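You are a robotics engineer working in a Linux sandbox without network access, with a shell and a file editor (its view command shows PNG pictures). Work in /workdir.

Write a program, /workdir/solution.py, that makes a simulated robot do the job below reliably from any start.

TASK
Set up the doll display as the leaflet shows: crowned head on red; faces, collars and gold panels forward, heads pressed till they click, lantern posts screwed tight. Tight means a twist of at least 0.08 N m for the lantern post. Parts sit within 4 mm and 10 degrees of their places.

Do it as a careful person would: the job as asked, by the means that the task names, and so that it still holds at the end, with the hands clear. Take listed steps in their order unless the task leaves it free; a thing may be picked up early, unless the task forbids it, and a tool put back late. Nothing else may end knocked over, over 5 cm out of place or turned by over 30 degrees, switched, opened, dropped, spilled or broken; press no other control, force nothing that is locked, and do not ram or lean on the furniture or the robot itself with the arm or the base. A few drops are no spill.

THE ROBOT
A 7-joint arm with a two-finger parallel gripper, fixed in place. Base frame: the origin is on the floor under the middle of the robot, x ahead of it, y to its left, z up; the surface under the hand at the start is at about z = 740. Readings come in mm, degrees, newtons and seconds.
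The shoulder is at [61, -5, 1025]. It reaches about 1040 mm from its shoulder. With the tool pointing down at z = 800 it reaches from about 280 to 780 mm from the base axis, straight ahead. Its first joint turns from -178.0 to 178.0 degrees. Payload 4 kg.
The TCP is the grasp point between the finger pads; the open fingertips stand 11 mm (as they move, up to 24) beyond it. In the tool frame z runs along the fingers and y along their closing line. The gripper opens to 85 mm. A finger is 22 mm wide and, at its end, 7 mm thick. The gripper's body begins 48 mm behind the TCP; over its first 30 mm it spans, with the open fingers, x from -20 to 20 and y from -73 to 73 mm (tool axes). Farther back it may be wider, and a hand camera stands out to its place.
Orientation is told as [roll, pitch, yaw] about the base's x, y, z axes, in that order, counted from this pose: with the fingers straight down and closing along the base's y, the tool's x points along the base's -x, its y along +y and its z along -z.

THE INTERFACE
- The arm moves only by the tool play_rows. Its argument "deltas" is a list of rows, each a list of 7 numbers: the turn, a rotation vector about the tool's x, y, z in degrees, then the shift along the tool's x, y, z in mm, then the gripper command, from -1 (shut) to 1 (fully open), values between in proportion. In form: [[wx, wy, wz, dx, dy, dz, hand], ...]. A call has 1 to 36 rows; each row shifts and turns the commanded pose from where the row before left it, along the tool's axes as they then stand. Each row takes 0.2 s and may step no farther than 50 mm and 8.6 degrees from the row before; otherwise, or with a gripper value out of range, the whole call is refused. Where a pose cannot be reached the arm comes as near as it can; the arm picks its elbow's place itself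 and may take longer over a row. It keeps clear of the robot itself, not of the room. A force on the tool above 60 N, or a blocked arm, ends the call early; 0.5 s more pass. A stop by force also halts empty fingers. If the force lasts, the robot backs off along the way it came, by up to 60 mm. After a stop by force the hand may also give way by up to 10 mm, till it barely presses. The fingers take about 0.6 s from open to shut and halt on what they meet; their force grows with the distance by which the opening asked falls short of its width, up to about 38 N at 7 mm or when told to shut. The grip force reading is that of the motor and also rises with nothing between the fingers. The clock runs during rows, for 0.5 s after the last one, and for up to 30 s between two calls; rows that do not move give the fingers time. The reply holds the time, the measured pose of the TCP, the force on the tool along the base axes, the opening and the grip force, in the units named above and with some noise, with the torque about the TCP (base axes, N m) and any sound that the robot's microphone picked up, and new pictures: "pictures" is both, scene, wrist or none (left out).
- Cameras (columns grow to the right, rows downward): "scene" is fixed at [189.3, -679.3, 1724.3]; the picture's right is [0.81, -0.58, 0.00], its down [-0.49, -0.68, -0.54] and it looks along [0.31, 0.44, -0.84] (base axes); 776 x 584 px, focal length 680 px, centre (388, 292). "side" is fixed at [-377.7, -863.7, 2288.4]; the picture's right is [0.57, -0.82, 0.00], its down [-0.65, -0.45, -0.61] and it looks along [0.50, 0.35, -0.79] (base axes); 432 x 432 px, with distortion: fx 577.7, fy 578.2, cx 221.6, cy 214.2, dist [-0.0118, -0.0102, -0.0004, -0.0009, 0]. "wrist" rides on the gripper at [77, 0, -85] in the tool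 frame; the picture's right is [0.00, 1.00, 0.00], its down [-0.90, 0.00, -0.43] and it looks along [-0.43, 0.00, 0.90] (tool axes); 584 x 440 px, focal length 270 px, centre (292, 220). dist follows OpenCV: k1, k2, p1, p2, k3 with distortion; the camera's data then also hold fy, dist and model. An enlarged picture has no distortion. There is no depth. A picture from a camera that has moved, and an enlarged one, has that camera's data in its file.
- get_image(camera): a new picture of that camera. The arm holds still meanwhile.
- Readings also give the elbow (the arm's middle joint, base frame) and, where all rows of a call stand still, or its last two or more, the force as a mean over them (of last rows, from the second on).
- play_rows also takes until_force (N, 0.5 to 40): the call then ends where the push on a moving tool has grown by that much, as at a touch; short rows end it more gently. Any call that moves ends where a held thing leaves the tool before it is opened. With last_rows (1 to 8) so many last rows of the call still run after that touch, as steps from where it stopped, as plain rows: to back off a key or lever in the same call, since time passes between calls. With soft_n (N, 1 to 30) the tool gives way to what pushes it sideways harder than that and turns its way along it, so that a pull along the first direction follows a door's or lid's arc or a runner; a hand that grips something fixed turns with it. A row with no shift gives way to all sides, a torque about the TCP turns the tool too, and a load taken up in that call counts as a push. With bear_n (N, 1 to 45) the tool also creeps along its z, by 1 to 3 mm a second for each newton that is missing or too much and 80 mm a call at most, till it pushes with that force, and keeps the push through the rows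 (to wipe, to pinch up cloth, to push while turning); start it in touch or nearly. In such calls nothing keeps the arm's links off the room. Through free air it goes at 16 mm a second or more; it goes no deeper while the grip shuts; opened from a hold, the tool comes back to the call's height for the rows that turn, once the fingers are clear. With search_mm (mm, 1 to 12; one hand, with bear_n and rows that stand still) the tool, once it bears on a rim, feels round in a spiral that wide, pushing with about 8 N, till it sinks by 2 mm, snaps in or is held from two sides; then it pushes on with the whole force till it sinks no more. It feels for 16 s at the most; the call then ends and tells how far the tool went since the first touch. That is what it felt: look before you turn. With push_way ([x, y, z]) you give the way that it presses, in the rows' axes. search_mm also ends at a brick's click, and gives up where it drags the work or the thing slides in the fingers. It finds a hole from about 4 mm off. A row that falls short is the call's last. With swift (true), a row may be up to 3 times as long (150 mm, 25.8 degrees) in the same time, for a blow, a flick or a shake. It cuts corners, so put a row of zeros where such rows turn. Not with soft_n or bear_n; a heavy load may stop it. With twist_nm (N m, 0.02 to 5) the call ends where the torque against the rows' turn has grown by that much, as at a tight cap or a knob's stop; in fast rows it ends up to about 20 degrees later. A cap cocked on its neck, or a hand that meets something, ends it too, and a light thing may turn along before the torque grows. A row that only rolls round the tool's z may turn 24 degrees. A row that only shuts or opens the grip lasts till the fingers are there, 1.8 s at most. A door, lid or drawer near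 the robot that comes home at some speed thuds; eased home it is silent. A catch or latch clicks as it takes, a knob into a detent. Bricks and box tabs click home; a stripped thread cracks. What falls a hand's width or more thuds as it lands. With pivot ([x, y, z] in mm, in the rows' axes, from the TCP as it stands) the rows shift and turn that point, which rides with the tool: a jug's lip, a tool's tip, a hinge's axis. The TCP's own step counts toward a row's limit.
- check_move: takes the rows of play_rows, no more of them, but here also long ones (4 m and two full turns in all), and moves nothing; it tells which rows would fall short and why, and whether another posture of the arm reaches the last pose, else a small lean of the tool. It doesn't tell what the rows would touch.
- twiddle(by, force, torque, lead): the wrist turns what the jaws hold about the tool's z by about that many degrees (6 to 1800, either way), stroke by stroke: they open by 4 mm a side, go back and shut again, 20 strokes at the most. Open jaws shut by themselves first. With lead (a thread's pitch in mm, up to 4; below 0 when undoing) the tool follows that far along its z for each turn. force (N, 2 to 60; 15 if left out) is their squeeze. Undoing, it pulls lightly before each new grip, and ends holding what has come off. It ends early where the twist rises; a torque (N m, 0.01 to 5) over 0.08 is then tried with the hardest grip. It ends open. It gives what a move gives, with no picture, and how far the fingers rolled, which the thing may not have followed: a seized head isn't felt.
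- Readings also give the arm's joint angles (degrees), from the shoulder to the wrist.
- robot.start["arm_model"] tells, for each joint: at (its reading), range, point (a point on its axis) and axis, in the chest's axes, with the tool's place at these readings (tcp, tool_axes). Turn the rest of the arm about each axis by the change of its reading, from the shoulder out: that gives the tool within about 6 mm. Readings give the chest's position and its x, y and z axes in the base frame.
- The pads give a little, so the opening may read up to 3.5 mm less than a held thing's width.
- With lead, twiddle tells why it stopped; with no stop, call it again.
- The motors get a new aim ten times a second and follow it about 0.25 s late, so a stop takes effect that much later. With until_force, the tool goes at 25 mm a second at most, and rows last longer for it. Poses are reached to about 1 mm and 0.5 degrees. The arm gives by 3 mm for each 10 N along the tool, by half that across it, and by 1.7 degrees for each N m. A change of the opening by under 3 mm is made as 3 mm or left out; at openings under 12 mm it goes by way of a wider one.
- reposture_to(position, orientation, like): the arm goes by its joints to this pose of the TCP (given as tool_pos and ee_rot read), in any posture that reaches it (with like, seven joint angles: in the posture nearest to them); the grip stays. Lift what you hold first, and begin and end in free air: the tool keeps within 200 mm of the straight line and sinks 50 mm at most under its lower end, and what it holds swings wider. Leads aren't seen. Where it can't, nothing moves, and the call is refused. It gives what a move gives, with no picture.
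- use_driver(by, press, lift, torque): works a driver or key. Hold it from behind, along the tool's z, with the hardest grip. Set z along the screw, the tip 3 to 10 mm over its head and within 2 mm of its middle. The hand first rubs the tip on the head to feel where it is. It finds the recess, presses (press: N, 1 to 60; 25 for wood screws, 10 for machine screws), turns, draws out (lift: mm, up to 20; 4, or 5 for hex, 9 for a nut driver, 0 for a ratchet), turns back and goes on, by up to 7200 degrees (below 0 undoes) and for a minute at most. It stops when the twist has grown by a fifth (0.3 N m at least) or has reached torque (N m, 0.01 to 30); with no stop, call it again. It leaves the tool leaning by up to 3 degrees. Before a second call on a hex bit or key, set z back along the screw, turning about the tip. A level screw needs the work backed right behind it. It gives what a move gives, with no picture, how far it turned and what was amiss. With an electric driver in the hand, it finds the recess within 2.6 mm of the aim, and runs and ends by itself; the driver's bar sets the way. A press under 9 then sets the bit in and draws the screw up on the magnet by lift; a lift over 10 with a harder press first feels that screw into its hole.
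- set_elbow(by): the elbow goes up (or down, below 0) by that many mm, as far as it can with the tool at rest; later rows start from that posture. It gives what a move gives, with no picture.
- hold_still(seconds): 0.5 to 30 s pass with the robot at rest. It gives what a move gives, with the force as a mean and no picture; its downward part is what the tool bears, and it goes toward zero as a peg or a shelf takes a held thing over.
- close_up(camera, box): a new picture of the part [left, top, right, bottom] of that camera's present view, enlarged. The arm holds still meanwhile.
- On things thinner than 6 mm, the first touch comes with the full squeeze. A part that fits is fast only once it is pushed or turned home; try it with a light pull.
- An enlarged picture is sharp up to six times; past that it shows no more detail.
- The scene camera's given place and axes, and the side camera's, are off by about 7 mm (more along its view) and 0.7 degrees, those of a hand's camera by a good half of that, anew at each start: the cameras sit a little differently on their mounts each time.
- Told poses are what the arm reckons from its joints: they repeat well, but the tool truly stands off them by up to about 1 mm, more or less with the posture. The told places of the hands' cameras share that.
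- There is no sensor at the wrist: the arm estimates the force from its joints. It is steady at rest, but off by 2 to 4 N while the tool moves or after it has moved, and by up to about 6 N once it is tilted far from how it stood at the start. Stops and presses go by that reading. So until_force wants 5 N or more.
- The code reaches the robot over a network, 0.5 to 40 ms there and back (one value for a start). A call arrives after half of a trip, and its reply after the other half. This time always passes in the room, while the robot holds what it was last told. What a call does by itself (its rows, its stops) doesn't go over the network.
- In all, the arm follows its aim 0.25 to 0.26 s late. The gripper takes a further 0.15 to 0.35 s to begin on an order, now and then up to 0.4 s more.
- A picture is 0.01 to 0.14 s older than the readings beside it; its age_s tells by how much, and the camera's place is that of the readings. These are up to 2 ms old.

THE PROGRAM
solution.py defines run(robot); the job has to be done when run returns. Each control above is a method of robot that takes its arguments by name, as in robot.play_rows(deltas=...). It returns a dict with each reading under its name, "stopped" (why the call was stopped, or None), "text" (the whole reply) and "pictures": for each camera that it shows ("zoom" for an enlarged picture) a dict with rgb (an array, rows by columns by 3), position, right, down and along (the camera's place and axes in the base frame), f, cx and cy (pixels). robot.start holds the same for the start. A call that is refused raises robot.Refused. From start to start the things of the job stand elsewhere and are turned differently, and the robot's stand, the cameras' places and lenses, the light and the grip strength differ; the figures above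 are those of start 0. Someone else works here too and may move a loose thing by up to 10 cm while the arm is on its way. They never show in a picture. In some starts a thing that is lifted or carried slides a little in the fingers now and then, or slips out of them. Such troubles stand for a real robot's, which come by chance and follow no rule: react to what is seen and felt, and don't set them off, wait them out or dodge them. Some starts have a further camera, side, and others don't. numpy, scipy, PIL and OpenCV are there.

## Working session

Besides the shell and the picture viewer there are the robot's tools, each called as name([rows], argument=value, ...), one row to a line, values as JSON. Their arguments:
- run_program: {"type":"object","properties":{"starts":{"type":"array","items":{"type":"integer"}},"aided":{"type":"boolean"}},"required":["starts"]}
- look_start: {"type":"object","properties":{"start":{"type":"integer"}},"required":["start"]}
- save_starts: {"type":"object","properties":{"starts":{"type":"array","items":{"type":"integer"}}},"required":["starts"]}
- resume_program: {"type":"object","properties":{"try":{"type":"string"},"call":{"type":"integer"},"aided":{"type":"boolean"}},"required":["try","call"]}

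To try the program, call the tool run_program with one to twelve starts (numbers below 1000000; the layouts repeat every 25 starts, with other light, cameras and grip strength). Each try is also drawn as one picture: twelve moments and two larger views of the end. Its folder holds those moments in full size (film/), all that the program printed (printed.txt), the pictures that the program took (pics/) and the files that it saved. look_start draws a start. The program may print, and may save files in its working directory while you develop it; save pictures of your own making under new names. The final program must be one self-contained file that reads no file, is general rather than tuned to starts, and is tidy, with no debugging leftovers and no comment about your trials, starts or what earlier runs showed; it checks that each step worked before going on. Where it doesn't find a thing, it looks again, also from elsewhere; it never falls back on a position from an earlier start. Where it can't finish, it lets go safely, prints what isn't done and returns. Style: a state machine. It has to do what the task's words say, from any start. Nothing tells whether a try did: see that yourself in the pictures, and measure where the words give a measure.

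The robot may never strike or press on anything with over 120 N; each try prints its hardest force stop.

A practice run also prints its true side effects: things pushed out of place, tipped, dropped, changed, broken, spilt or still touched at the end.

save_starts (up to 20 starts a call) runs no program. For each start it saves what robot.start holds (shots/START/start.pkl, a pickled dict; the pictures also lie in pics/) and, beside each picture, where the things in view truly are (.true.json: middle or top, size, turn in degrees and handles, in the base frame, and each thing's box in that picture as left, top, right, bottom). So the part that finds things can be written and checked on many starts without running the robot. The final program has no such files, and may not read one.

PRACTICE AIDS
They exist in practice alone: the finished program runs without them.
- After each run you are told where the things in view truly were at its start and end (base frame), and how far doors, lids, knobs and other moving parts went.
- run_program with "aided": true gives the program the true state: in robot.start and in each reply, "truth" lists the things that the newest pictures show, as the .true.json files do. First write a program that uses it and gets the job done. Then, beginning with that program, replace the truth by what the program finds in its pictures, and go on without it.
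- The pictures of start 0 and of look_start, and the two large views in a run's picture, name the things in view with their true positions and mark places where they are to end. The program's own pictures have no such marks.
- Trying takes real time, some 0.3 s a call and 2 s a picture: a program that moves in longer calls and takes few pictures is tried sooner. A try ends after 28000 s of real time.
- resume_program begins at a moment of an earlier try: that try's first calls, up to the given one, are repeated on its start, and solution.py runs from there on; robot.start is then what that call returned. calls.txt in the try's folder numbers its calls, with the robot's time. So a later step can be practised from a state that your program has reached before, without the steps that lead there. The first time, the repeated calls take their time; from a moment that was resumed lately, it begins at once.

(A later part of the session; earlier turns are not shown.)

```bash
cd /workdir && cat src/f_task.py | tail -n +331; cat dev/hooks.py
```

```text
    def height(self):
        return self.job.part.pose[2, 3] - self.goal.pose[2, 3]

    def is_free(self, tool):
        return np.isfinite(strain(tool)) and self.roadmap().room(tool) > NEAR

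    def carry(self):
        """Brings the part above its goal, and looks where the holder is and how the part lies in the fingers.
        A panel that is held by its faces shows only its edge; that is left to touch."""
        part, holder, grip = self.job.part, self.goal.holder, self.transfer.grip
        self.travel(self.tool_for(raised(self.goal.pose, self.lead + HOVER)))
        view = self.look_round()
        self.refresh(holder, view)
        if self.last_seen:
            return self.search
        seen = grip is BY_FACES or fit_held(part, self.camera.zoom(view, part), self.things, grip) >= FAIR
        self.check_hold()
        if not seen:
            raise Trouble("it could not be made out in the fingers")
        change = np.abs(difference(self.tool_for(self.goal.pose), self.transfer.goal @ self.transfer.grasp))
        if change[:3].max() > 6 or change[3:].max() > 7:
            return self.plan
        return self.slot_in if part.kind is PANEL and holder else self.insert

    def lower(self, home):
        """Lowers the part by touch. True if it comes within this height of its goal."""
        for force in (TOUCH, TOUCH, TOUCH + 5):
            self.arm.go(raised(self.arm.aim, -self.height() - 3), stride=2.5, until_force=force)
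            self.check_hold()
            if self.height() < home or abs(self.height() - self.lead) < 1.2:
                break
        return self.height() < home

    def wiggle(self):
        """Works a part that sticks half-way round and to and fro, as it pushes it on."""
        start, angles = self.job.part.pose, np.arange(60, 721, 60)
        helix = [start @ shift(*apply(turn("z", angle), (1.4, 0, -angle / 160))) @ turn("z", 3 * np.sin(np.radians(angle / 2)))
                 for angle in angles]
        self.arm.follow([self.tool_for(pose) for pose in helix], until_force=2 * TOUCH)
        self.arm.go(self.tool_for(raised(start, self.job.part.pose[2, 3] - start[2, 3] + 1)))

    def insert(self):
        """Sets the part in, and tries nearby where it lands on the rim."""
        arm, kind, final = self.arm, self.job.kind, self.goal.holder is self.plinth
        along, home = self.goal.pose[:3, 3] - (arm.pose @ self.camera.mount)[:3, 3], kind.proud * final + 2.5
        arm.clicked = False
        for poke in POKES:
            goal = shift(*apply(turn("z", heading(along)), (*poke, 0))) @ self.goal.pose
            arm.settle(raised(self.tool_for(goal), self.lead + 3), stride=10)
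            if not self.lower(home) and self.height() < self.lead - 1.2:
                self.wiggle()
                self.lower(home)
            if self.height() < home or self.goal.holder is None:
                return self.press if kind in HEADS and final else self.release
            stuck = self.height() < self.lead - 4
            arm.go(raised(arm.aim, self.lead + 3 - self.height()), stride=10)
            if stuck:
                break
        raise Trouble("it did not go into its place")

    def slot_in(self):
        """Dips a corner of the leaning panel into its slot, slides it to the slot's end and rights it there.
        Held by its faces, the panel is slid on till it swivels in the fingers, and farther after each failure;
        that takes up any error in its swing."""
        arm, part, grip = self.arm, self.job.part, self.transfer.grip
        early, late = (min(5 * self.job.fumbles, 10), 3) if grip is BY_FACES else (0, 0)
        inward = 6 + 1.9 * early

        def swivelled(angle):
            return part.place @ shift(0, 0, grip.height) @ turn("y", angle) @ shift(0, 0, -grip.height)

        def tool(angle, inward, depth, across=0.0, swivel=0.0):
            side = np.sign(angle)
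            edge = side * PANEL.shape.bounds[1, 0]
            rim = self.goal.pose @ shift(edge - side * inward, across, self.lead)
            return rim @ turn("y", angle) @ shift(-edge, 0, -depth) @ inverse(swivelled(side * swivel))

        def righting(angle, across=0.0):
            depth, steepest = min(5, 0.7 * abs(angle)), angle + np.sign(angle) * early
            return [tool(angle, inward, depth, across)] + [
                tool(share * steepest, -1.3, depth, across, early + late * (1 - share)) for share in (1, 0.7, 0.4, 0.01)]

        def has_room(angle):
            obstacles = Obstacles(self.others)
            return self.is_free(tool(angle, inward, -9)) and self.is_free(tool(angle, -6, -7)) and all(
                np.isfinite(strain(pose)) and obstacles.arm_room(pose, arm.gap) > NEAR for pose in righting(angle))

        leans = (side * size for size in (15, 11, 8, 5) for side in sorted((1, -1), key=lambda side: awkwardness(tool(side * size, 6, 0))))
        angle = next(filter(has_room, leans), None)
        if angle is None:
            raise Trouble("there is no room to lean it")
        for across in SLOT_POKES:
            path = righting(angle, across)
            arm.settle(tool(angle, inward, -9, across), stride=10)
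            arm.go(path[0], stride=2.5, until_force=TOUCH)
            self.check_hold()
            if arm.pose[2, 3] < path[0][2, 3] + 2:
                arm.follow(path[1:], stride=3, sweep=2)
                part.place = swivelled(np.sign(angle) * (early + late))
                if self.lower(2.5) or self.height() < self.lead - 6:
                    return self.release
                break
        arm.go(raised(arm.aim, HOVER + 5), stride=10)
        raise Trouble("it did not go into its place")

    def press(self):
        """Presses a head till it clicks."""
        for force in (18, 24, 30):
            if not self.arm.clicked:
                self.arm.go(raised(self.arm.aim, -12), stride=1.5, until_force=force)
                self.arm.go(raised(self.arm.aim, 1.5))
        if not self.arm.clicked:
            raise Trouble("it did not click")
        return self.release

    def release(self):
        job, goal = self.job, self.goal
        job.placed, job.turned = goal.holder is self.plinth, 0
        job.part.holder, job.part.place = goal.holder, raised(goal.place, job.proud * job.placed)
        self.arm.set_fingers(self.transfer.gaps[1])
        self.arm.go(raised(self.arm.aim, APPROACH), stride=20)
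        return self.verify if job.placed else self.plan

    def is_seated(self, job, close):
        """Whether a job's part shows in its place, where a head may face any way; None if it does not show.
        If it is off its place, that is noted."""
        part, kind, period = job.part, job.kind, job.kind.period * (job.kind not in HEADS)
        seat = part.pose = matched(period, self.plinth.pose @ raised(job.seat, job.proud), part.pose)
        if kind is PANEL:
            quality = best_fit(part, [close], self.things, [(1, 1.5, 1, 2, 1, 1), (8, 1.5, 5, 2, 7, 1)], raised(seat, 60))
        else:
            quality = fit(part, [close], self.things, (1.5, 1.5, 2, 2, 2, 4 * (kind.period > 0)))
        seat = matched(period, seat, part.pose)
        distance, angle = mismatch(kind, part.pose, seat)
        if quality >= FAIR and (distance > (5.5 if kind is PANEL else 3.5) or angle > 8):
            return False
        part.pose = seat
        return True if quality >= FAIR else None

    def verify(self):
        """Looks whether the part sits in its place: from where the hand is, and from the front if that leaves a doubt."""
        job, part, seated = self.job, self.job.part, None
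        if job.kind not in (*HEADS, PANEL):
            view = self.camera.wide(self.things)
            fit(self.plinth, [view], self.things, leeway(self.plinth, 2, 1))
            seated = self.is_seated(job, self.camera.zoom(view, part))
        for distance, spins in ((250, (0, 60, -60, 120, -120)), (300, (30, -30, 90, -90))):
            for view in () if seated else self.view_from(front_views(Thing(job.kind, job.seat, self.plinth), distance, spins)):
                self.refresh(self.plinth, view)
                if self.last_seen:
                    return self.search
                close = self.camera.zoom(view, part)
                if job.kind in HEADS:
                    spin(part, [close], self.things)
                seated = self.is_seated(job, close)
        job.placed = bool(seated)
        if seated is None:
            self.lose(part)
        if not seated:
            raise Trouble("it does not sit in its place")
        self.doubted.clear()
        if job.kind is POST:
            return self.screw
        if job.kind in HEADS and abs(twist_between(part.place, job.seat)) > 5.5:
            return self.turn_head
        job.done = True
        return self.choose

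    def turn_head(self):
        """Turns a head that has clicked in toward the front, by as much as one grasp allows."""
        arm, head = self.arm, self.job.part
        amiss = twist_between(head.place, self.job.seat)
        goals = ([head.pose @ turn("z", np.clip(amiss, -most, most))] for most in (60, 30, 15))
        transfer = next((transfer for goal in goals for transfer in transfers(head, goal, self.others)), None)
        if transfer is None:
            raise Trouble("there is no room to turn it")
        self.travel(raised(head.pose @ transfer.grasp, APPROACH), transfer.gaps[0])
        self.reach_down(head.pose @ transfer.grasp)
        self.pinch(transfer.grip.width)
        arm.go(transfer.goal @ transfer.grasp, sweep=4)
        head.pose = transfer.goal
        arm.set_fingers(transfer.gaps[1])
        arm.go(raised(arm.aim, APPROACH), stride=20)
        return self.verify

    def screw(self):
        """Turns a post down by its cup, stroke by stroke, till it holds against the fingers."""
        arm, job, post, grip = self.arm, self.job, self.job.part, POST.grips[0]
        pitch, yaws = plan_strokes(post, self.others)
        grasp = grip.tool(yaws[0], pitch)
        self.travel(raised(post.pose @ grasp, APPROACH), grip.width + SLACK)
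        self.refresh(self.plinth, self.look_round())
        if self.last_seen:
            return self.search
        start = raised(post.pose @ grasp, POST.proud / 2 - job.proud)
        angles, sweep = (yaws[0] - yaws[1:], 8.4) if pitch else (yaws[0] - yaws[:0:-3][::-1], 23.0)

        def roll(angles, rest=0):
            """Turns the hand about the post, and tells the twist that it then feels."""
            if not arm.follow([arm.aim @ inverse(grasp) @ turn("z", angle) @ grasp for angle in angles], sweep=sweep, rest=rest):
                raise Trouble("the hand was stopped as it turned")
            return arm.twist(post.centre)

        def holds():
            """Compares the twist in a short stroke with that on the way back. Single readings scatter too much to tell."""
            held = np.mean([roll([-4], rest=2) for _ in range(7)])
            arm.set_fingers(grip.width + SLACK)
            return held - np.mean([roll([4], rest=2) for _ in range(7)]) > TIGHT

        self.reach_down(start)
        for _ in range(int(THREAD / angles[-1]) + 6):
            self.pinch(grip.width)
            if job.turned > THREAD:
                if holds():
                    post.place, job.done = job.seat, True
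                    arm.go(raised(start, APPROACH), stride=20)
                    return self.choose
                self.pinch(grip.width)
            roll(-angles)
            arm.set_fingers(grip.width + SLACK)
            roll(angles)
            arm.settle(start)
            job.turned += angles[-1]
        raise Trouble("it did not get tight")

    # ------------------------------------------------------------------------ troubles, and the end

    def recover(self):
        """Rises clear, and takes the job up again from what is known."""
        if not self.set_up:
            return self.survey
        self.check_hold()
        if not self.holding and self.arm.opening == 0:
            self.arm.set_fingers(self.arm.gap + SLACK)
        self.arm.straighten()
        if self.roadmap().room(self.arm.aim) < FREE and np.isfinite(strain(raised(self.arm.aim, 30))):
            self.arm.go(raised(self.arm.aim, 30), stride=15)
        if self.arm.wound > 45:
            self.unwind()
        needed = self.plinth.known and (self.job.part is None or self.job.part.known)
        return self.choose if needed and not self.last_seen else self.search

    def inspect(self):
        """Looks at the topmost parts of the finished display once more; one that is in doubt is verified anew."""
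        for view in self.view_from(front_views(self.plinth, 400, (0, 60, -60))):
            self.refresh(self.plinth, view)
            for job in self.jobs:
                if job.kind in (*HEADS, GLOBE, *TREES, PANEL) and job not in self.inspected and self.plinth.known:
                    self.inspected.add(job)
                    if not self.is_seated(job, self.camera.zoom(view, job.part)):
                        self.job, job.done = job, False
                        return self.verify
        return None

    def give_up(self):
        """Sets down what the hand holds."""
        try:
            if self.holding:
                spot = free_spots(self.job.part.centre, self.others, self.table)[0]
                self.travel(shift(*spot + 90 * UP - self.job.part.centre) @ self.arm.aim)
        except (Trouble, self.arm.robot.Refused) as trouble:
            print(trouble)
        try:
            if self.holding:
                self.arm.go(raised(self.arm.aim, TABLE_Z - self.job.part.centre[2]), stride=4, until_force=TOUCH)
                self.arm.set_fingers(self.transfer.gaps[0])
            self.arm.go(raised(self.arm.aim, 80), stride=20)
        except (Trouble, self.arm.robot.Refused) as trouble:
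            print(trouble)

    def report(self):
        undone = [job.kind.name for job in self.jobs if not job.done]
        print("Not done: " + ", ".join(undone) if undone else "The display is set up.")


def run(robot):
    Builder(robot).run()


# ======== development hooks
import time, pickle, os, sys, traceback
np.set_printoptions(precision=1, suppress=True, linewidth=200)
LOG = open('log.txt', 'w', buffering=1); os.makedirs('v', exist_ok=True); DEV = dict(n=0, t0=time.time(), b=None)
LIMIT = 4200; PATCH = lambda b: None
KINDS = {k.name: k for k in list(globals().values()) if isinstance(k, Kind)}
def log(*a): print('%4d %5.0f' % (DEV['n'], DEV['b'].arm.reply.get('clock', 0)), *a, file=LOG)
def world(b):
    T = b.fixtures + b.parts
    return [(t.kind.name, t.place, None if t.holder is None else 'arm' if t.holder is b.arm else T.index(t.holder)) for t in T]
def wrap_state(name):
    f = getattr(Builder, name)
    def g(self):
        DEV['b'] = self; t = time.process_time(); log('==', name, self.job.kind.name if name != 'choose' else '')
        if name in ('choose', 'carry', 'screw', 'inspect'):
            T = self.fixtures + self.parts
            pickle.dump(dict(world=world(self), jobs=[(T.index(j.part) if j.part else None, j.placed, j.done) for j in self.jobs], mount=self.camera.mount, tone=self.camera.tone, table=self.table, opening=self.arm.opening, state=name, job=self.jobs.index(self.job),
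                             transfer=self.transfer and (self.job.kind.grips.index(self.transfer.grip) if self.transfer.grip in self.job.kind.grips else 0, self.transfer.grasp, self.transfer.goal, self.transfer.gaps),
                             goal=self.goal and (self.goal.place, self.goal.holder and T.index(self.goal.holder))), open('v/state%04d.pkl' % DEV['n'], 'wb'))
        try: r = f(self)
        except Exception as e:
            log('  !!', repr(e), '' if isinstance(e, Trouble) else traceback.format_exc()); raise
        if name == 'plan':
            tr = self.transfer; g = tr.grasp
            log('  plan', self.goal.holder.kind.name if self.goal.holder else 'table', 'w', tr.grip.width, 'gaps', tr.gaps, 'cost %.1f' % tr.cost, 'tilt', round(180 - lean(self.job.part.pose @ g)), round(180 - lean(tr.goal @ g)), 'cpu %.1f' % (time.process_time() - t))
        if name in ('survey', 'search'): log('  lost', [t.kind.name for t in self.lost], 'cpu %.1f' % (time.process_time() - t), 'mount', difference(inverse(CAMERA) @ self.camera.mount, np.eye(4)))
        return r
    setattr(Builder, name, g)
for _n in 'survey search choose plan approach grip carry insert slot_in press release verify turn_head screw recover inspect give_up report unwind wiggle'.split(): wrap_state(_n)
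def wrap_fit(name):
    f = globals()[name]
    def g(thing, views, things, *a, **k):
        top = sys._getframe(1).f_code.co_name not in ('best_fit', 'recognise', 'calibrate', 'fit_held', 'pinpoint'); before = thing.pose
        q = f(thing, views, things, *a, **k); views = views if isinstance(views, list) else [views]
        if top: log('  %s %s q=%s' % (name, thing.kind.name, q and round(q, 2)), 'view', [getattr(v, 'id', 0) for v in views][:3], 'moved', difference(thing.pose, before) if name != 'fit_held' else difference(inverse(views[0].tool) @ thing.pose, inverse(views[0].tool) @ before))
        if top and len(views) == 1 and name != 'spin': DEV.setdefault('fits', []).append((views[0].id, thing.kind.name, before, thing.pose)); pickle.dump(DEV['fits'], open('v/fits.pkl', 'wb'))
        return q
    globals()[name] = g
for _n in ('fit', 'best_fit', 'pinpoint', 'fit_held'): wrap_fit(_n)
def wrap_cam(name):
    f = getattr(Camera, name)
    def g(self, *a):
        v = f(self, *a); v.id = DEV['n']; p = DEV['pic']
        pickle.dump(dict(pic=dict(jpg=cv2.imencode('.png', p['rgb'])[1], f=p['f'], cx=p['cx'], cy=p['cy']), pose=v.tool, gap=self.arm.gap, mount=self.mount, tone=v.tone, world=world(DEV['b'])), open('v/%04d.pkl' % v.id, 'wb'))
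        return v
    setattr(Camera, name, g)
wrap_cam('wide'); wrap_cam('zoom')
class Spy:
    def __init__(s, r): s.r = r; s.start = r.start; s.Refused = r.Refused
    def __getattr__(s, name):
        def g(**k):
            if time.time() - DEV['t0'] > LIMIT: raise KeyboardInterrupt('dev wall-clock guard')
            r = getattr(s.r, name)(**k); DEV['n'] += 1
            if name in ('get_image', 'close_up'): DEV['pic'] = list(r['pictures'].values())[0]
            b = DEV['b']; extra = ''
            if name == 'play_rows' and 'until_force' in k and b.holding:
                P = shift(*r['tool_pos']); P[:3, :3] = Rotation.from_euler('xyz', r['ee_rot'], degrees=True).as_matrix() @ FLIP[:3, :3]
                extra = difference(inverse(b.goal.pose) @ P @ b.job.part.place, np.eye(4))
            if name in ('set_elbow', 'reposture_to') or r.get('stopped') or r.get('heard') or 'until_force' in k or (name == 'play_rows' and not np.any(np.array(k['deltas'])[:, :6])):
                log('   ', name[:5], k.get('until_force', ''), extra, 'F', r['contact_force'], 'Tz', r['torque'][2], 'gap', r['finger_gap'], 'q3', r['joint angles'][2], np.round(r['joint angles']).astype(int) if name != 'play_rows' else '', 'HEARD ' + str(r['heard']) if r.get('heard') else '', str(r['stopped'] or '')[:50])
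            return r
        return g
def restore(b, run, n):
    S = pickle.load(open('/workdir/runs/%s/v/state%04d.pkl' % (run, n), 'rb')); T = b.fixtures + b.parts; DEV['n'] = n
    for t, (_, place, h) in zip(T, S['world']): t.place, t.holder = place, None if h is None else b.arm if h == 'arm' else T[h]
    for j, (p, placed, done) in zip(b.jobs, S['jobs']): j.part, j.placed, j.done = None if p is None else T[p], placed, done
    b.camera.mount, b.camera.tone, b.table, b.arm.opening, b.job, b.set_up = S['mount'], S['tone'], S['table'], S['opening'], b.jobs[S['job']], True
    if S['transfer']: b.transfer = Transfer(b.job.kind.grips[S['transfer'][0]], *S['transfer'][1:], 0)
    if S['goal']: b.goal = Thing(b.job.kind, S['goal'][0], None if S['goal'][1] is None else T[S['goal'][1]])
    b.jobs[-3:] = sorted(b.jobs[-3:], key=lambda job: job.seat[0, 3] * apply(inverse(b.plinth.pose), SHOULDER)[0])
    first = getattr(b, S['state']); b.survey = first; PATCH(b)
def run(robot):
    b = DEV['b'] = Builder(Spy(robot))
    if RESUME: restore(b, *RESUME)
    if STOP: setattr(b, STOP, lambda: None)
    try: b.run()
    finally: log('end real %.0f cpu %.0f' % (time.time() - DEV['t0'], time.process_time())); pickle.dump((world(b), b.table), open('v/end.pkl', 'wb'))
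```

```bash
cd /workdir && cat src/e_plan.py
```

```text
# ---------------------------------------------------------------------------- planning

NEAR = 1.5          # the least room between the fingers and anything else, at a part
FREE = 14.0         # the least room on the way
AMPLE = 35.0        # the room beyond which more makes no difference
CRUISE = 80.0       # the height above the table at which the fingers clear any loose part
APPROACH = 55.0     # the height from which a part is approached, and to which the hand withdraws
SLACK = 11.0        # how far the fingers open between two strokes of screwing
HOVER = 16.0        # how far above its holder a part is looked at
SWAY = np.array([10, 10, 7, 4, 5, 1.4])        # about how many mm the hand moves for a degree of each joint


class Obstacles:
    """The table and the surfaces of things."""

    def __init__(self, things):
        clouds = [apply(thing.pose, thing.kind.shape.surface(4.0)[0]) for thing in things]
        points = np.vstack([np.empty((0, 3))] + clouds).astype(np.float32)
        self.points = points[np.argsort(points[:, 2])]
        self.x, self.y, self.z = self.points.T.copy()

    def room(self, pose, boxes):
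        """The distance between boxes at a pose and the nearest obstacle, up to AMPLE."""
        low, high = extent(pose, boxes) + [[-AMPLE], [AMPLE]]
        level = slice(np.searchsorted(self.z, np.float32(low[2])), None)
        x, y = self.x[level], self.y[level]
        x, y, z = apply(inverse(pose), self.points[level][(x > low[0]) & (x < high[0]) & (y > low[1]) & (y < high[1])]).T
        y, room = np.abs(y), AMPLE + min(0, low[2] - TABLE_Z)
        for (x0, y0, z0), (x1, y1, z1) in boxes if len(x) else ():
            across = y - y1 if y0 <= 0 else np.maximum(y0 - y, y - y1)
            distance = np.maximum(np.maximum(np.maximum(x0 - x, x - x1), np.maximum(z0 - z, z - z1)), across)
            room = distance.min(initial=room)
        return room

    def arm_room(self, pose, gap):
        """The room for the hand and, if it is low, for the forearm."""
        room = self.room(pose, hand_boxes(gap))
        return room if lean(pose) > 145 or room < 0 else min(room, self.room(forearm_pose(posture(pose)), FOREARM_BOX))

    def room_above(self, pose, gap, least):
        """The least room for the hand as it rises from a pose."""
        boxes, room = hand_boxes(gap), np.inf
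        for rise in np.linspace(0, APPROACH, 6):
            room = min(room, self.room(raised(pose, rise), boxes))
            if room < least:
                break
        return room


def extent(pose, boxes):
    """The low and the high corner of the space that boxes at a pose take up."""
    spans = boxes.copy()
    spans[:, 0, 1] = -boxes[:, 1, 1]
    middle, half = apply(pose, spans.mean(axis=1)), (spans[:, 1] - spans[:, 0]) / 2 @ np.abs(pose[:3, :3].T)
    return np.array([(middle - half).min(axis=0), (middle + half).max(axis=0)])


class Roadmap:
    """Finds free ways for the hand, with these fingers' gap and this load: a part with its pose in the tool's frame."""

    def __init__(self, obstacles, gap, load=None):
        self.obstacles, self.gap, self.load = obstacles, gap, load
        self.postures, self.rooms, self.places, self.legs = [], [], [], {}

    def room(self, pose):
        room = self.obstacles.arm_room(pose, self.gap)
        return min(room, self.obstacles.room(pose @ self.load.pose, self.load.kind.shape.bounds[None])) if self.load else room

    def add(self, pose, least):
        """Makes a pose a stop of the map, if it is in reach and has so much room."""
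        room = self.room(pose)
        if least is not None and (room < least or np.isinf(strain(pose))):
            return False
        self.postures.append(posture(pose))
        self.rooms.append(room)
        self.places.append([*pose[:2, 3], extent(pose, hand_boxes(self.gap))[0, 2] - TABLE_Z])
        return True

    def leg(self, first, second):
        """The poses from one stop to another, a row apart and closer where there is little room, with the least room.
        The room may fall short of FREE only near a stop where it does."""
        a, b = self.postures[first], self.postures[second]
        coarse = [tool_pose(q) for q in np.linspace(a, b, 5)]
        steps = np.array([difference(p, q) for p, q in zip(coarse, coarse[1:])])
        length = 4.2 * np.linalg.norm(steps.reshape(-1, 2, 3) * [[1], [5.7]], axis=-1).max() + 1e-6
        poses, gone, rooms = [], 0.0, [self.rooms[first]]
        while gone < length:
            stride = np.clip(4 + 1.2 * rooms[-1], 8, 46)
            gone += (length - gone) / np.ceil((length - gone) / stride) + 1e-9
            poses.append(tool_pose(a + (b - a) * gone / length))
            rooms.append(self.room(poses[-1]))
            if rooms[-1] < min(FREE, self.rooms[first] - 1 + gone / 15, self.rooms[second] - 1 + (length - gone) / 15):
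                return None, 0
        return poses, min(rooms)

    def shortest(self, first, last):
        """The best way through the stops, whose legs are checked only as they come up. Low and tight legs count longer."""
        places = np.array(self.places)
        aside, lowness = cdist(places[:, :2], places[:, :2]), np.maximum(CRUISE - places[:, 2], 0) / 20
        lengths = cdist(self.postures * SWAY, self.postures * SWAY) + 5 + np.maximum(aside - 15, 0) * np.add.outer(lowness, lowness)

        def charge(pair):
            poses, room = self.legs[pair]
            lengths[pair] = lengths[pair] + (aside[pair] + 1) * max(FREE - room, 0) if poses else np.inf

        for pair in self.legs:
            charge(pair)
        for _ in range(150):
            before, stops = dijkstra(lengths, indices=first, return_predecessors=True)[1], [last]
            if before[last] < 0:
                break
            while stops[0] != first:
                stops.insert(0, before[stops[0]])
            fresh = [pair for pair in zip(stops, stops[1:]) if pair not in self.legs]
            if not fresh:
                return [pose for pair in zip(stops, stops[1:]) for pose in self.legs[pair][0]]
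            for pair in fresh:
                self.legs[pair] = self.leg(*pair)
                charge(pair)
        return None

    def route(self, start, end):
        """Tries with stops straight above both ends and with the arm drawn in; then adds stops at random."""
        for pose in (start, end):
            self.add(pose, None)
        for pose, room in zip((start, end), self.rooms):
            for height in (15, 35, 60, 90, 130, 180):
                if not self.add(raised(pose, height), min(room - 1, NEAR)):
                    break
            q = self.postures[-1] if height > 15 else posture(pose)
            for share in (0.15, 0.4, 1.0):
                self.add(tool_pose(q + share * (np.array([q[0], 10, 80, 0, 90, q[5]]) - q)), FREE)
        for _ in range(12):
            if path := self.shortest(0, 1):
                return path
            for _ in range(30):
                near = RANDOM.integers(len(self.postures)) if RANDOM.random() < 0.6 else RANDOM.integers(2)
                pose = tool_pose(self.postures[near] + RANDOM.normal(size=6) / SWAY * RANDOM.choice([15, 40, 100]))
                if lean(pose) > 105:
                    self.add(pose, min(FREE, self.rooms[near] + 2))
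        raise Trouble("there is no free way")


def viewpoints(target, distance, spin=0.0, tilts=(10, 20, 30, 40, 0), rolls=(0,)):
    """Poses within reach from which the camera sees a point, above the fingers."""
    for tilt, roll in itertools.product(tilts, rolls):
        tool = turn("z", heading(target - SHOULDER)) @ turn("x", roll) @ tool_at((0, 0, 0), 180, tilt) @ turn("z", spin)
        tool = shift(*target - apply(tool @ CAMERA, distance * unit(np.array([0, -0.3, 1.0])))) @ tool
        if np.isfinite(strain(tool)) and lean(tool) > 115:
            yield tool


def front_views(thing, distance, spins):
    """Viewpoints of a thing. Those come first that look down on it at a slant and from its front; a panel's back will do too."""
    poses = np.array([pose for spin in spins for pose in viewpoints(thing.centre, distance, spin, range(-20, 56, 8), range(-50, 51, 10))])
    rays = (inverse(thing.pose) @ poses @ CAMERA)[:, :3, 3] - thing.kind.shape.centre
    aside = np.abs(bearing(rays[:, 0], rays[:, 1]))
    cost = np.abs(angle_between(rays, UP) - 42) + 0.25 * aside + 40 * np.sin(np.radians(aside)) * (thing.kind is PANEL)
    return poses[np.argsort(cost + 2 * strain(poses) + np.abs(posture(poses)[:, 5]) / 30)]


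def survey_poses(offset=0.0):
    """An outer and an inner sweep, which show all of the table that the arm reaches."""
    bearings, poses = np.arange(-70, 81, 30) + offset, []
    for radius, distance, tilt, sweep in ((730, 440, 25, bearings), (450, 420, 10, bearings[::-1])):
        for angle in sweep:
            poses += viewpoints(apply(shift(*SHOULDER[:2]) @ turn("z", angle), (radius, 0, TABLE_Z)), distance, tilts=[tilt])
    return poses


@dataclass
class Transfer:
    grip: Grip
    grasp: np.ndarray  # the tool's pose in the part's frame
    goal: np.ndarray
    gaps: tuple        # the fingers' openings before the part is taken and after it is set down
    cost: float


def grasps(kind, pose):
    """The ways to grasp a part at this pose: their grips, the tool's poses in the part's frame, and their costs."""
    up, grips, tools, costs = pose[2, :3], [], [], []
    level = heading(up) if np.hypot(up[0], up[1]) > 0.1 else 0.0
    for grip in kind.grips:
        pitches = [pitch for pitch in np.arange(-135, 136, 7.5) if grip.pitches[0] <= abs(pitch) <= grip.pitches[1]]
        yaw, pitch, cant = np.reshape(np.meshgrid(grip.yaws or level + np.arange(0, 360, 7.5), pitches, grip.cants), (3, -1))
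        grips += [grip] * len(yaw)
        tools.append(grip.tool(yaw, pitch, cant))
        costs.append(grip.cost + np.abs(cant) / 15)
    return np.array(grips), np.vstack(tools), np.concatenate(costs)


def awkwardness(tools):
    """What speaks against working at these poses of the tool, and rising from them."""
    tilt, roll = 180 - lean(tools), np.abs(tools[..., 2, 1])
    cost = np.maximum(strain(tools), strain(raised(tools, APPROACH))) + tilt / 50 + (tilt / 40) ** 2 + 4 * roll
    return np.where((tilt < 66) & (roll < 0.55), cost, np.inf)


def stance(thing, tool, width, obstacles, least):
    """The best opening of the fingers round a part, and the room that they have then."""
    options, room = [(-np.inf, 0.0)], obstacles.arm_room(tool, width)
    if room >= least:
        own = Obstacles([thing])
        for gap in sorted({min(width + slack, FULL_GAP) for slack in (7, 13, 22)}):
            within = own.room_above(tool, gap, least)
            if within >= least:
                options.append((min(room, within, obstacles.room_above(tool, gap, least) + 0.01 * within), gap))
    return max(options)[::-1]


def transfers(thing, goals, others, held=None, least=NEAR, variant=0):
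    """The ways to take a part and set it at one of these poses in one grasp, the best first.
    held is the grip of a part that is in the hand already. Each variant above 0 favours another heading of the hand."""
    kind, obstacles, goals, stances, found = thing.kind, Obstacles(others), np.array(goals), {}, []
    if held:
        grips, tools, costs = np.array([held]), inverse(thing.place)[None], np.zeros(1)
    else:
        grips, tools, costs = grasps(kind, thing.pose)
        favoured = 1.5 * (variant > 0) * turn("z", 137 * variant)[:3, 0]
        costs = costs + awkwardness(thing.pose @ tools) - (thing.pose @ tools)[:, :3, 0] @ favoured
        grips, tools, costs = (column[np.isfinite(costs)] for column in (grips, tools, costs))
    costs = costs[:, None] + awkwardness(goals @ tools[:, None])

    def stance_at(pose, grasp, width):
        key = width, (pose @ grasp + 0.001).round(1).tobytes()
        if key not in stances:
            stances[key] = stance(Thing(kind, pose), pose @ grasp, width, obstacles, least)
        return stances[key]

    blocked = np.zeros(len(grips), bool)
    for k, n in zip(*np.unravel_index(np.argsort(costs, axis=None)[:np.isfinite(costs).sum()], costs.shape)):
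        while found and found[-1].cost < costs[k, n] + 0.5:
            yield found.pop()
        grip, usable = grips[k], False
        for rank, depth in enumerate(() if blocked[k] else grip.depths[:1 if held else None]):
            grasp = tools[k] @ shift(0, 0, depth - grip.depths[0])
            before = (0, AMPLE) if held else stance_at(thing.pose, grasp, grip.width)
            usable |= before[1] >= least
            if before[1] >= least and (after := stance_at(goals[n], grasp, grip.width))[1] >= least:
                cost = costs[k, n] + 0.3 * rank + sum(2 / max(room, 0.5) - 0.18 for _, room in (before, after))
                found.append(Transfer(grip, grasp, goals[n], (before[0] or after[0], after[0]), cost))
                found.sort(key=lambda transfer: -transfer.cost)
        blocked[k] = not usable
    yield from reversed(found)


def free_spots(near, things, table):
    """Two places on the table with room around them, in easy reach and not far from a point."""
    grid = floor_plan(0)[::5, ::5].reshape(-1, 3)
    grid = grid[[inset(table, point) > 70 for point in grid]]
    clearance = KDTree(Obstacles(things).points[:, :2]).query(grid[:, :2])[0]
    worth = np.minimum(clearance, 110) - 0.25 * abs(np.linalg.norm((grid - SHOULDER)[:, :2], axis=1) - 520) \
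        - 0.02 * np.linalg.norm(grid - near, axis=1)
    first = grid[worth.argmax()]
    return first, grid[(worth - 1000 * (np.linalg.norm(grid - first, axis=1) < 150)).argmax()]


def plan_strokes(post, others):
    """The pitch of the tool and its yaws, from first to last, for the strokes that screw a post down."""
    grip, obstacles, options = POST.grips[0], Obstacles(others), []
    boxes, yaws = hand_boxes(grip.width + SLACK), np.arange(720, 0, -7.5)
    for pitch in (0, 10, 20, 30, 37, -10, -20, -30, -37):
        tools = [post.pose @ grip.tool(yaw, pitch) for yaw in yaws[:48]]
        free = [np.isfinite(strain(tool)) and obstacles.room(tool, boxes) > 5 for tool in tools] * 2
        for first in range(48):
            if free[first] and np.isfinite(strain(raised(tools[first], APPROACH))):
                count = min((free[first:] + [False]).index(False), 37)
                options.append((count * (1 if pitch else 2.5) - 0.1 * abs(pitch), pitch, yaws[first:first + count]))
    _, pitch, yaws = max(options, key=lambda option: option[0], default=(0, 0, ()))
    if len(yaws) < 5:
        raise Trouble("there is no room to turn the post")
    return pitch, yaws
```

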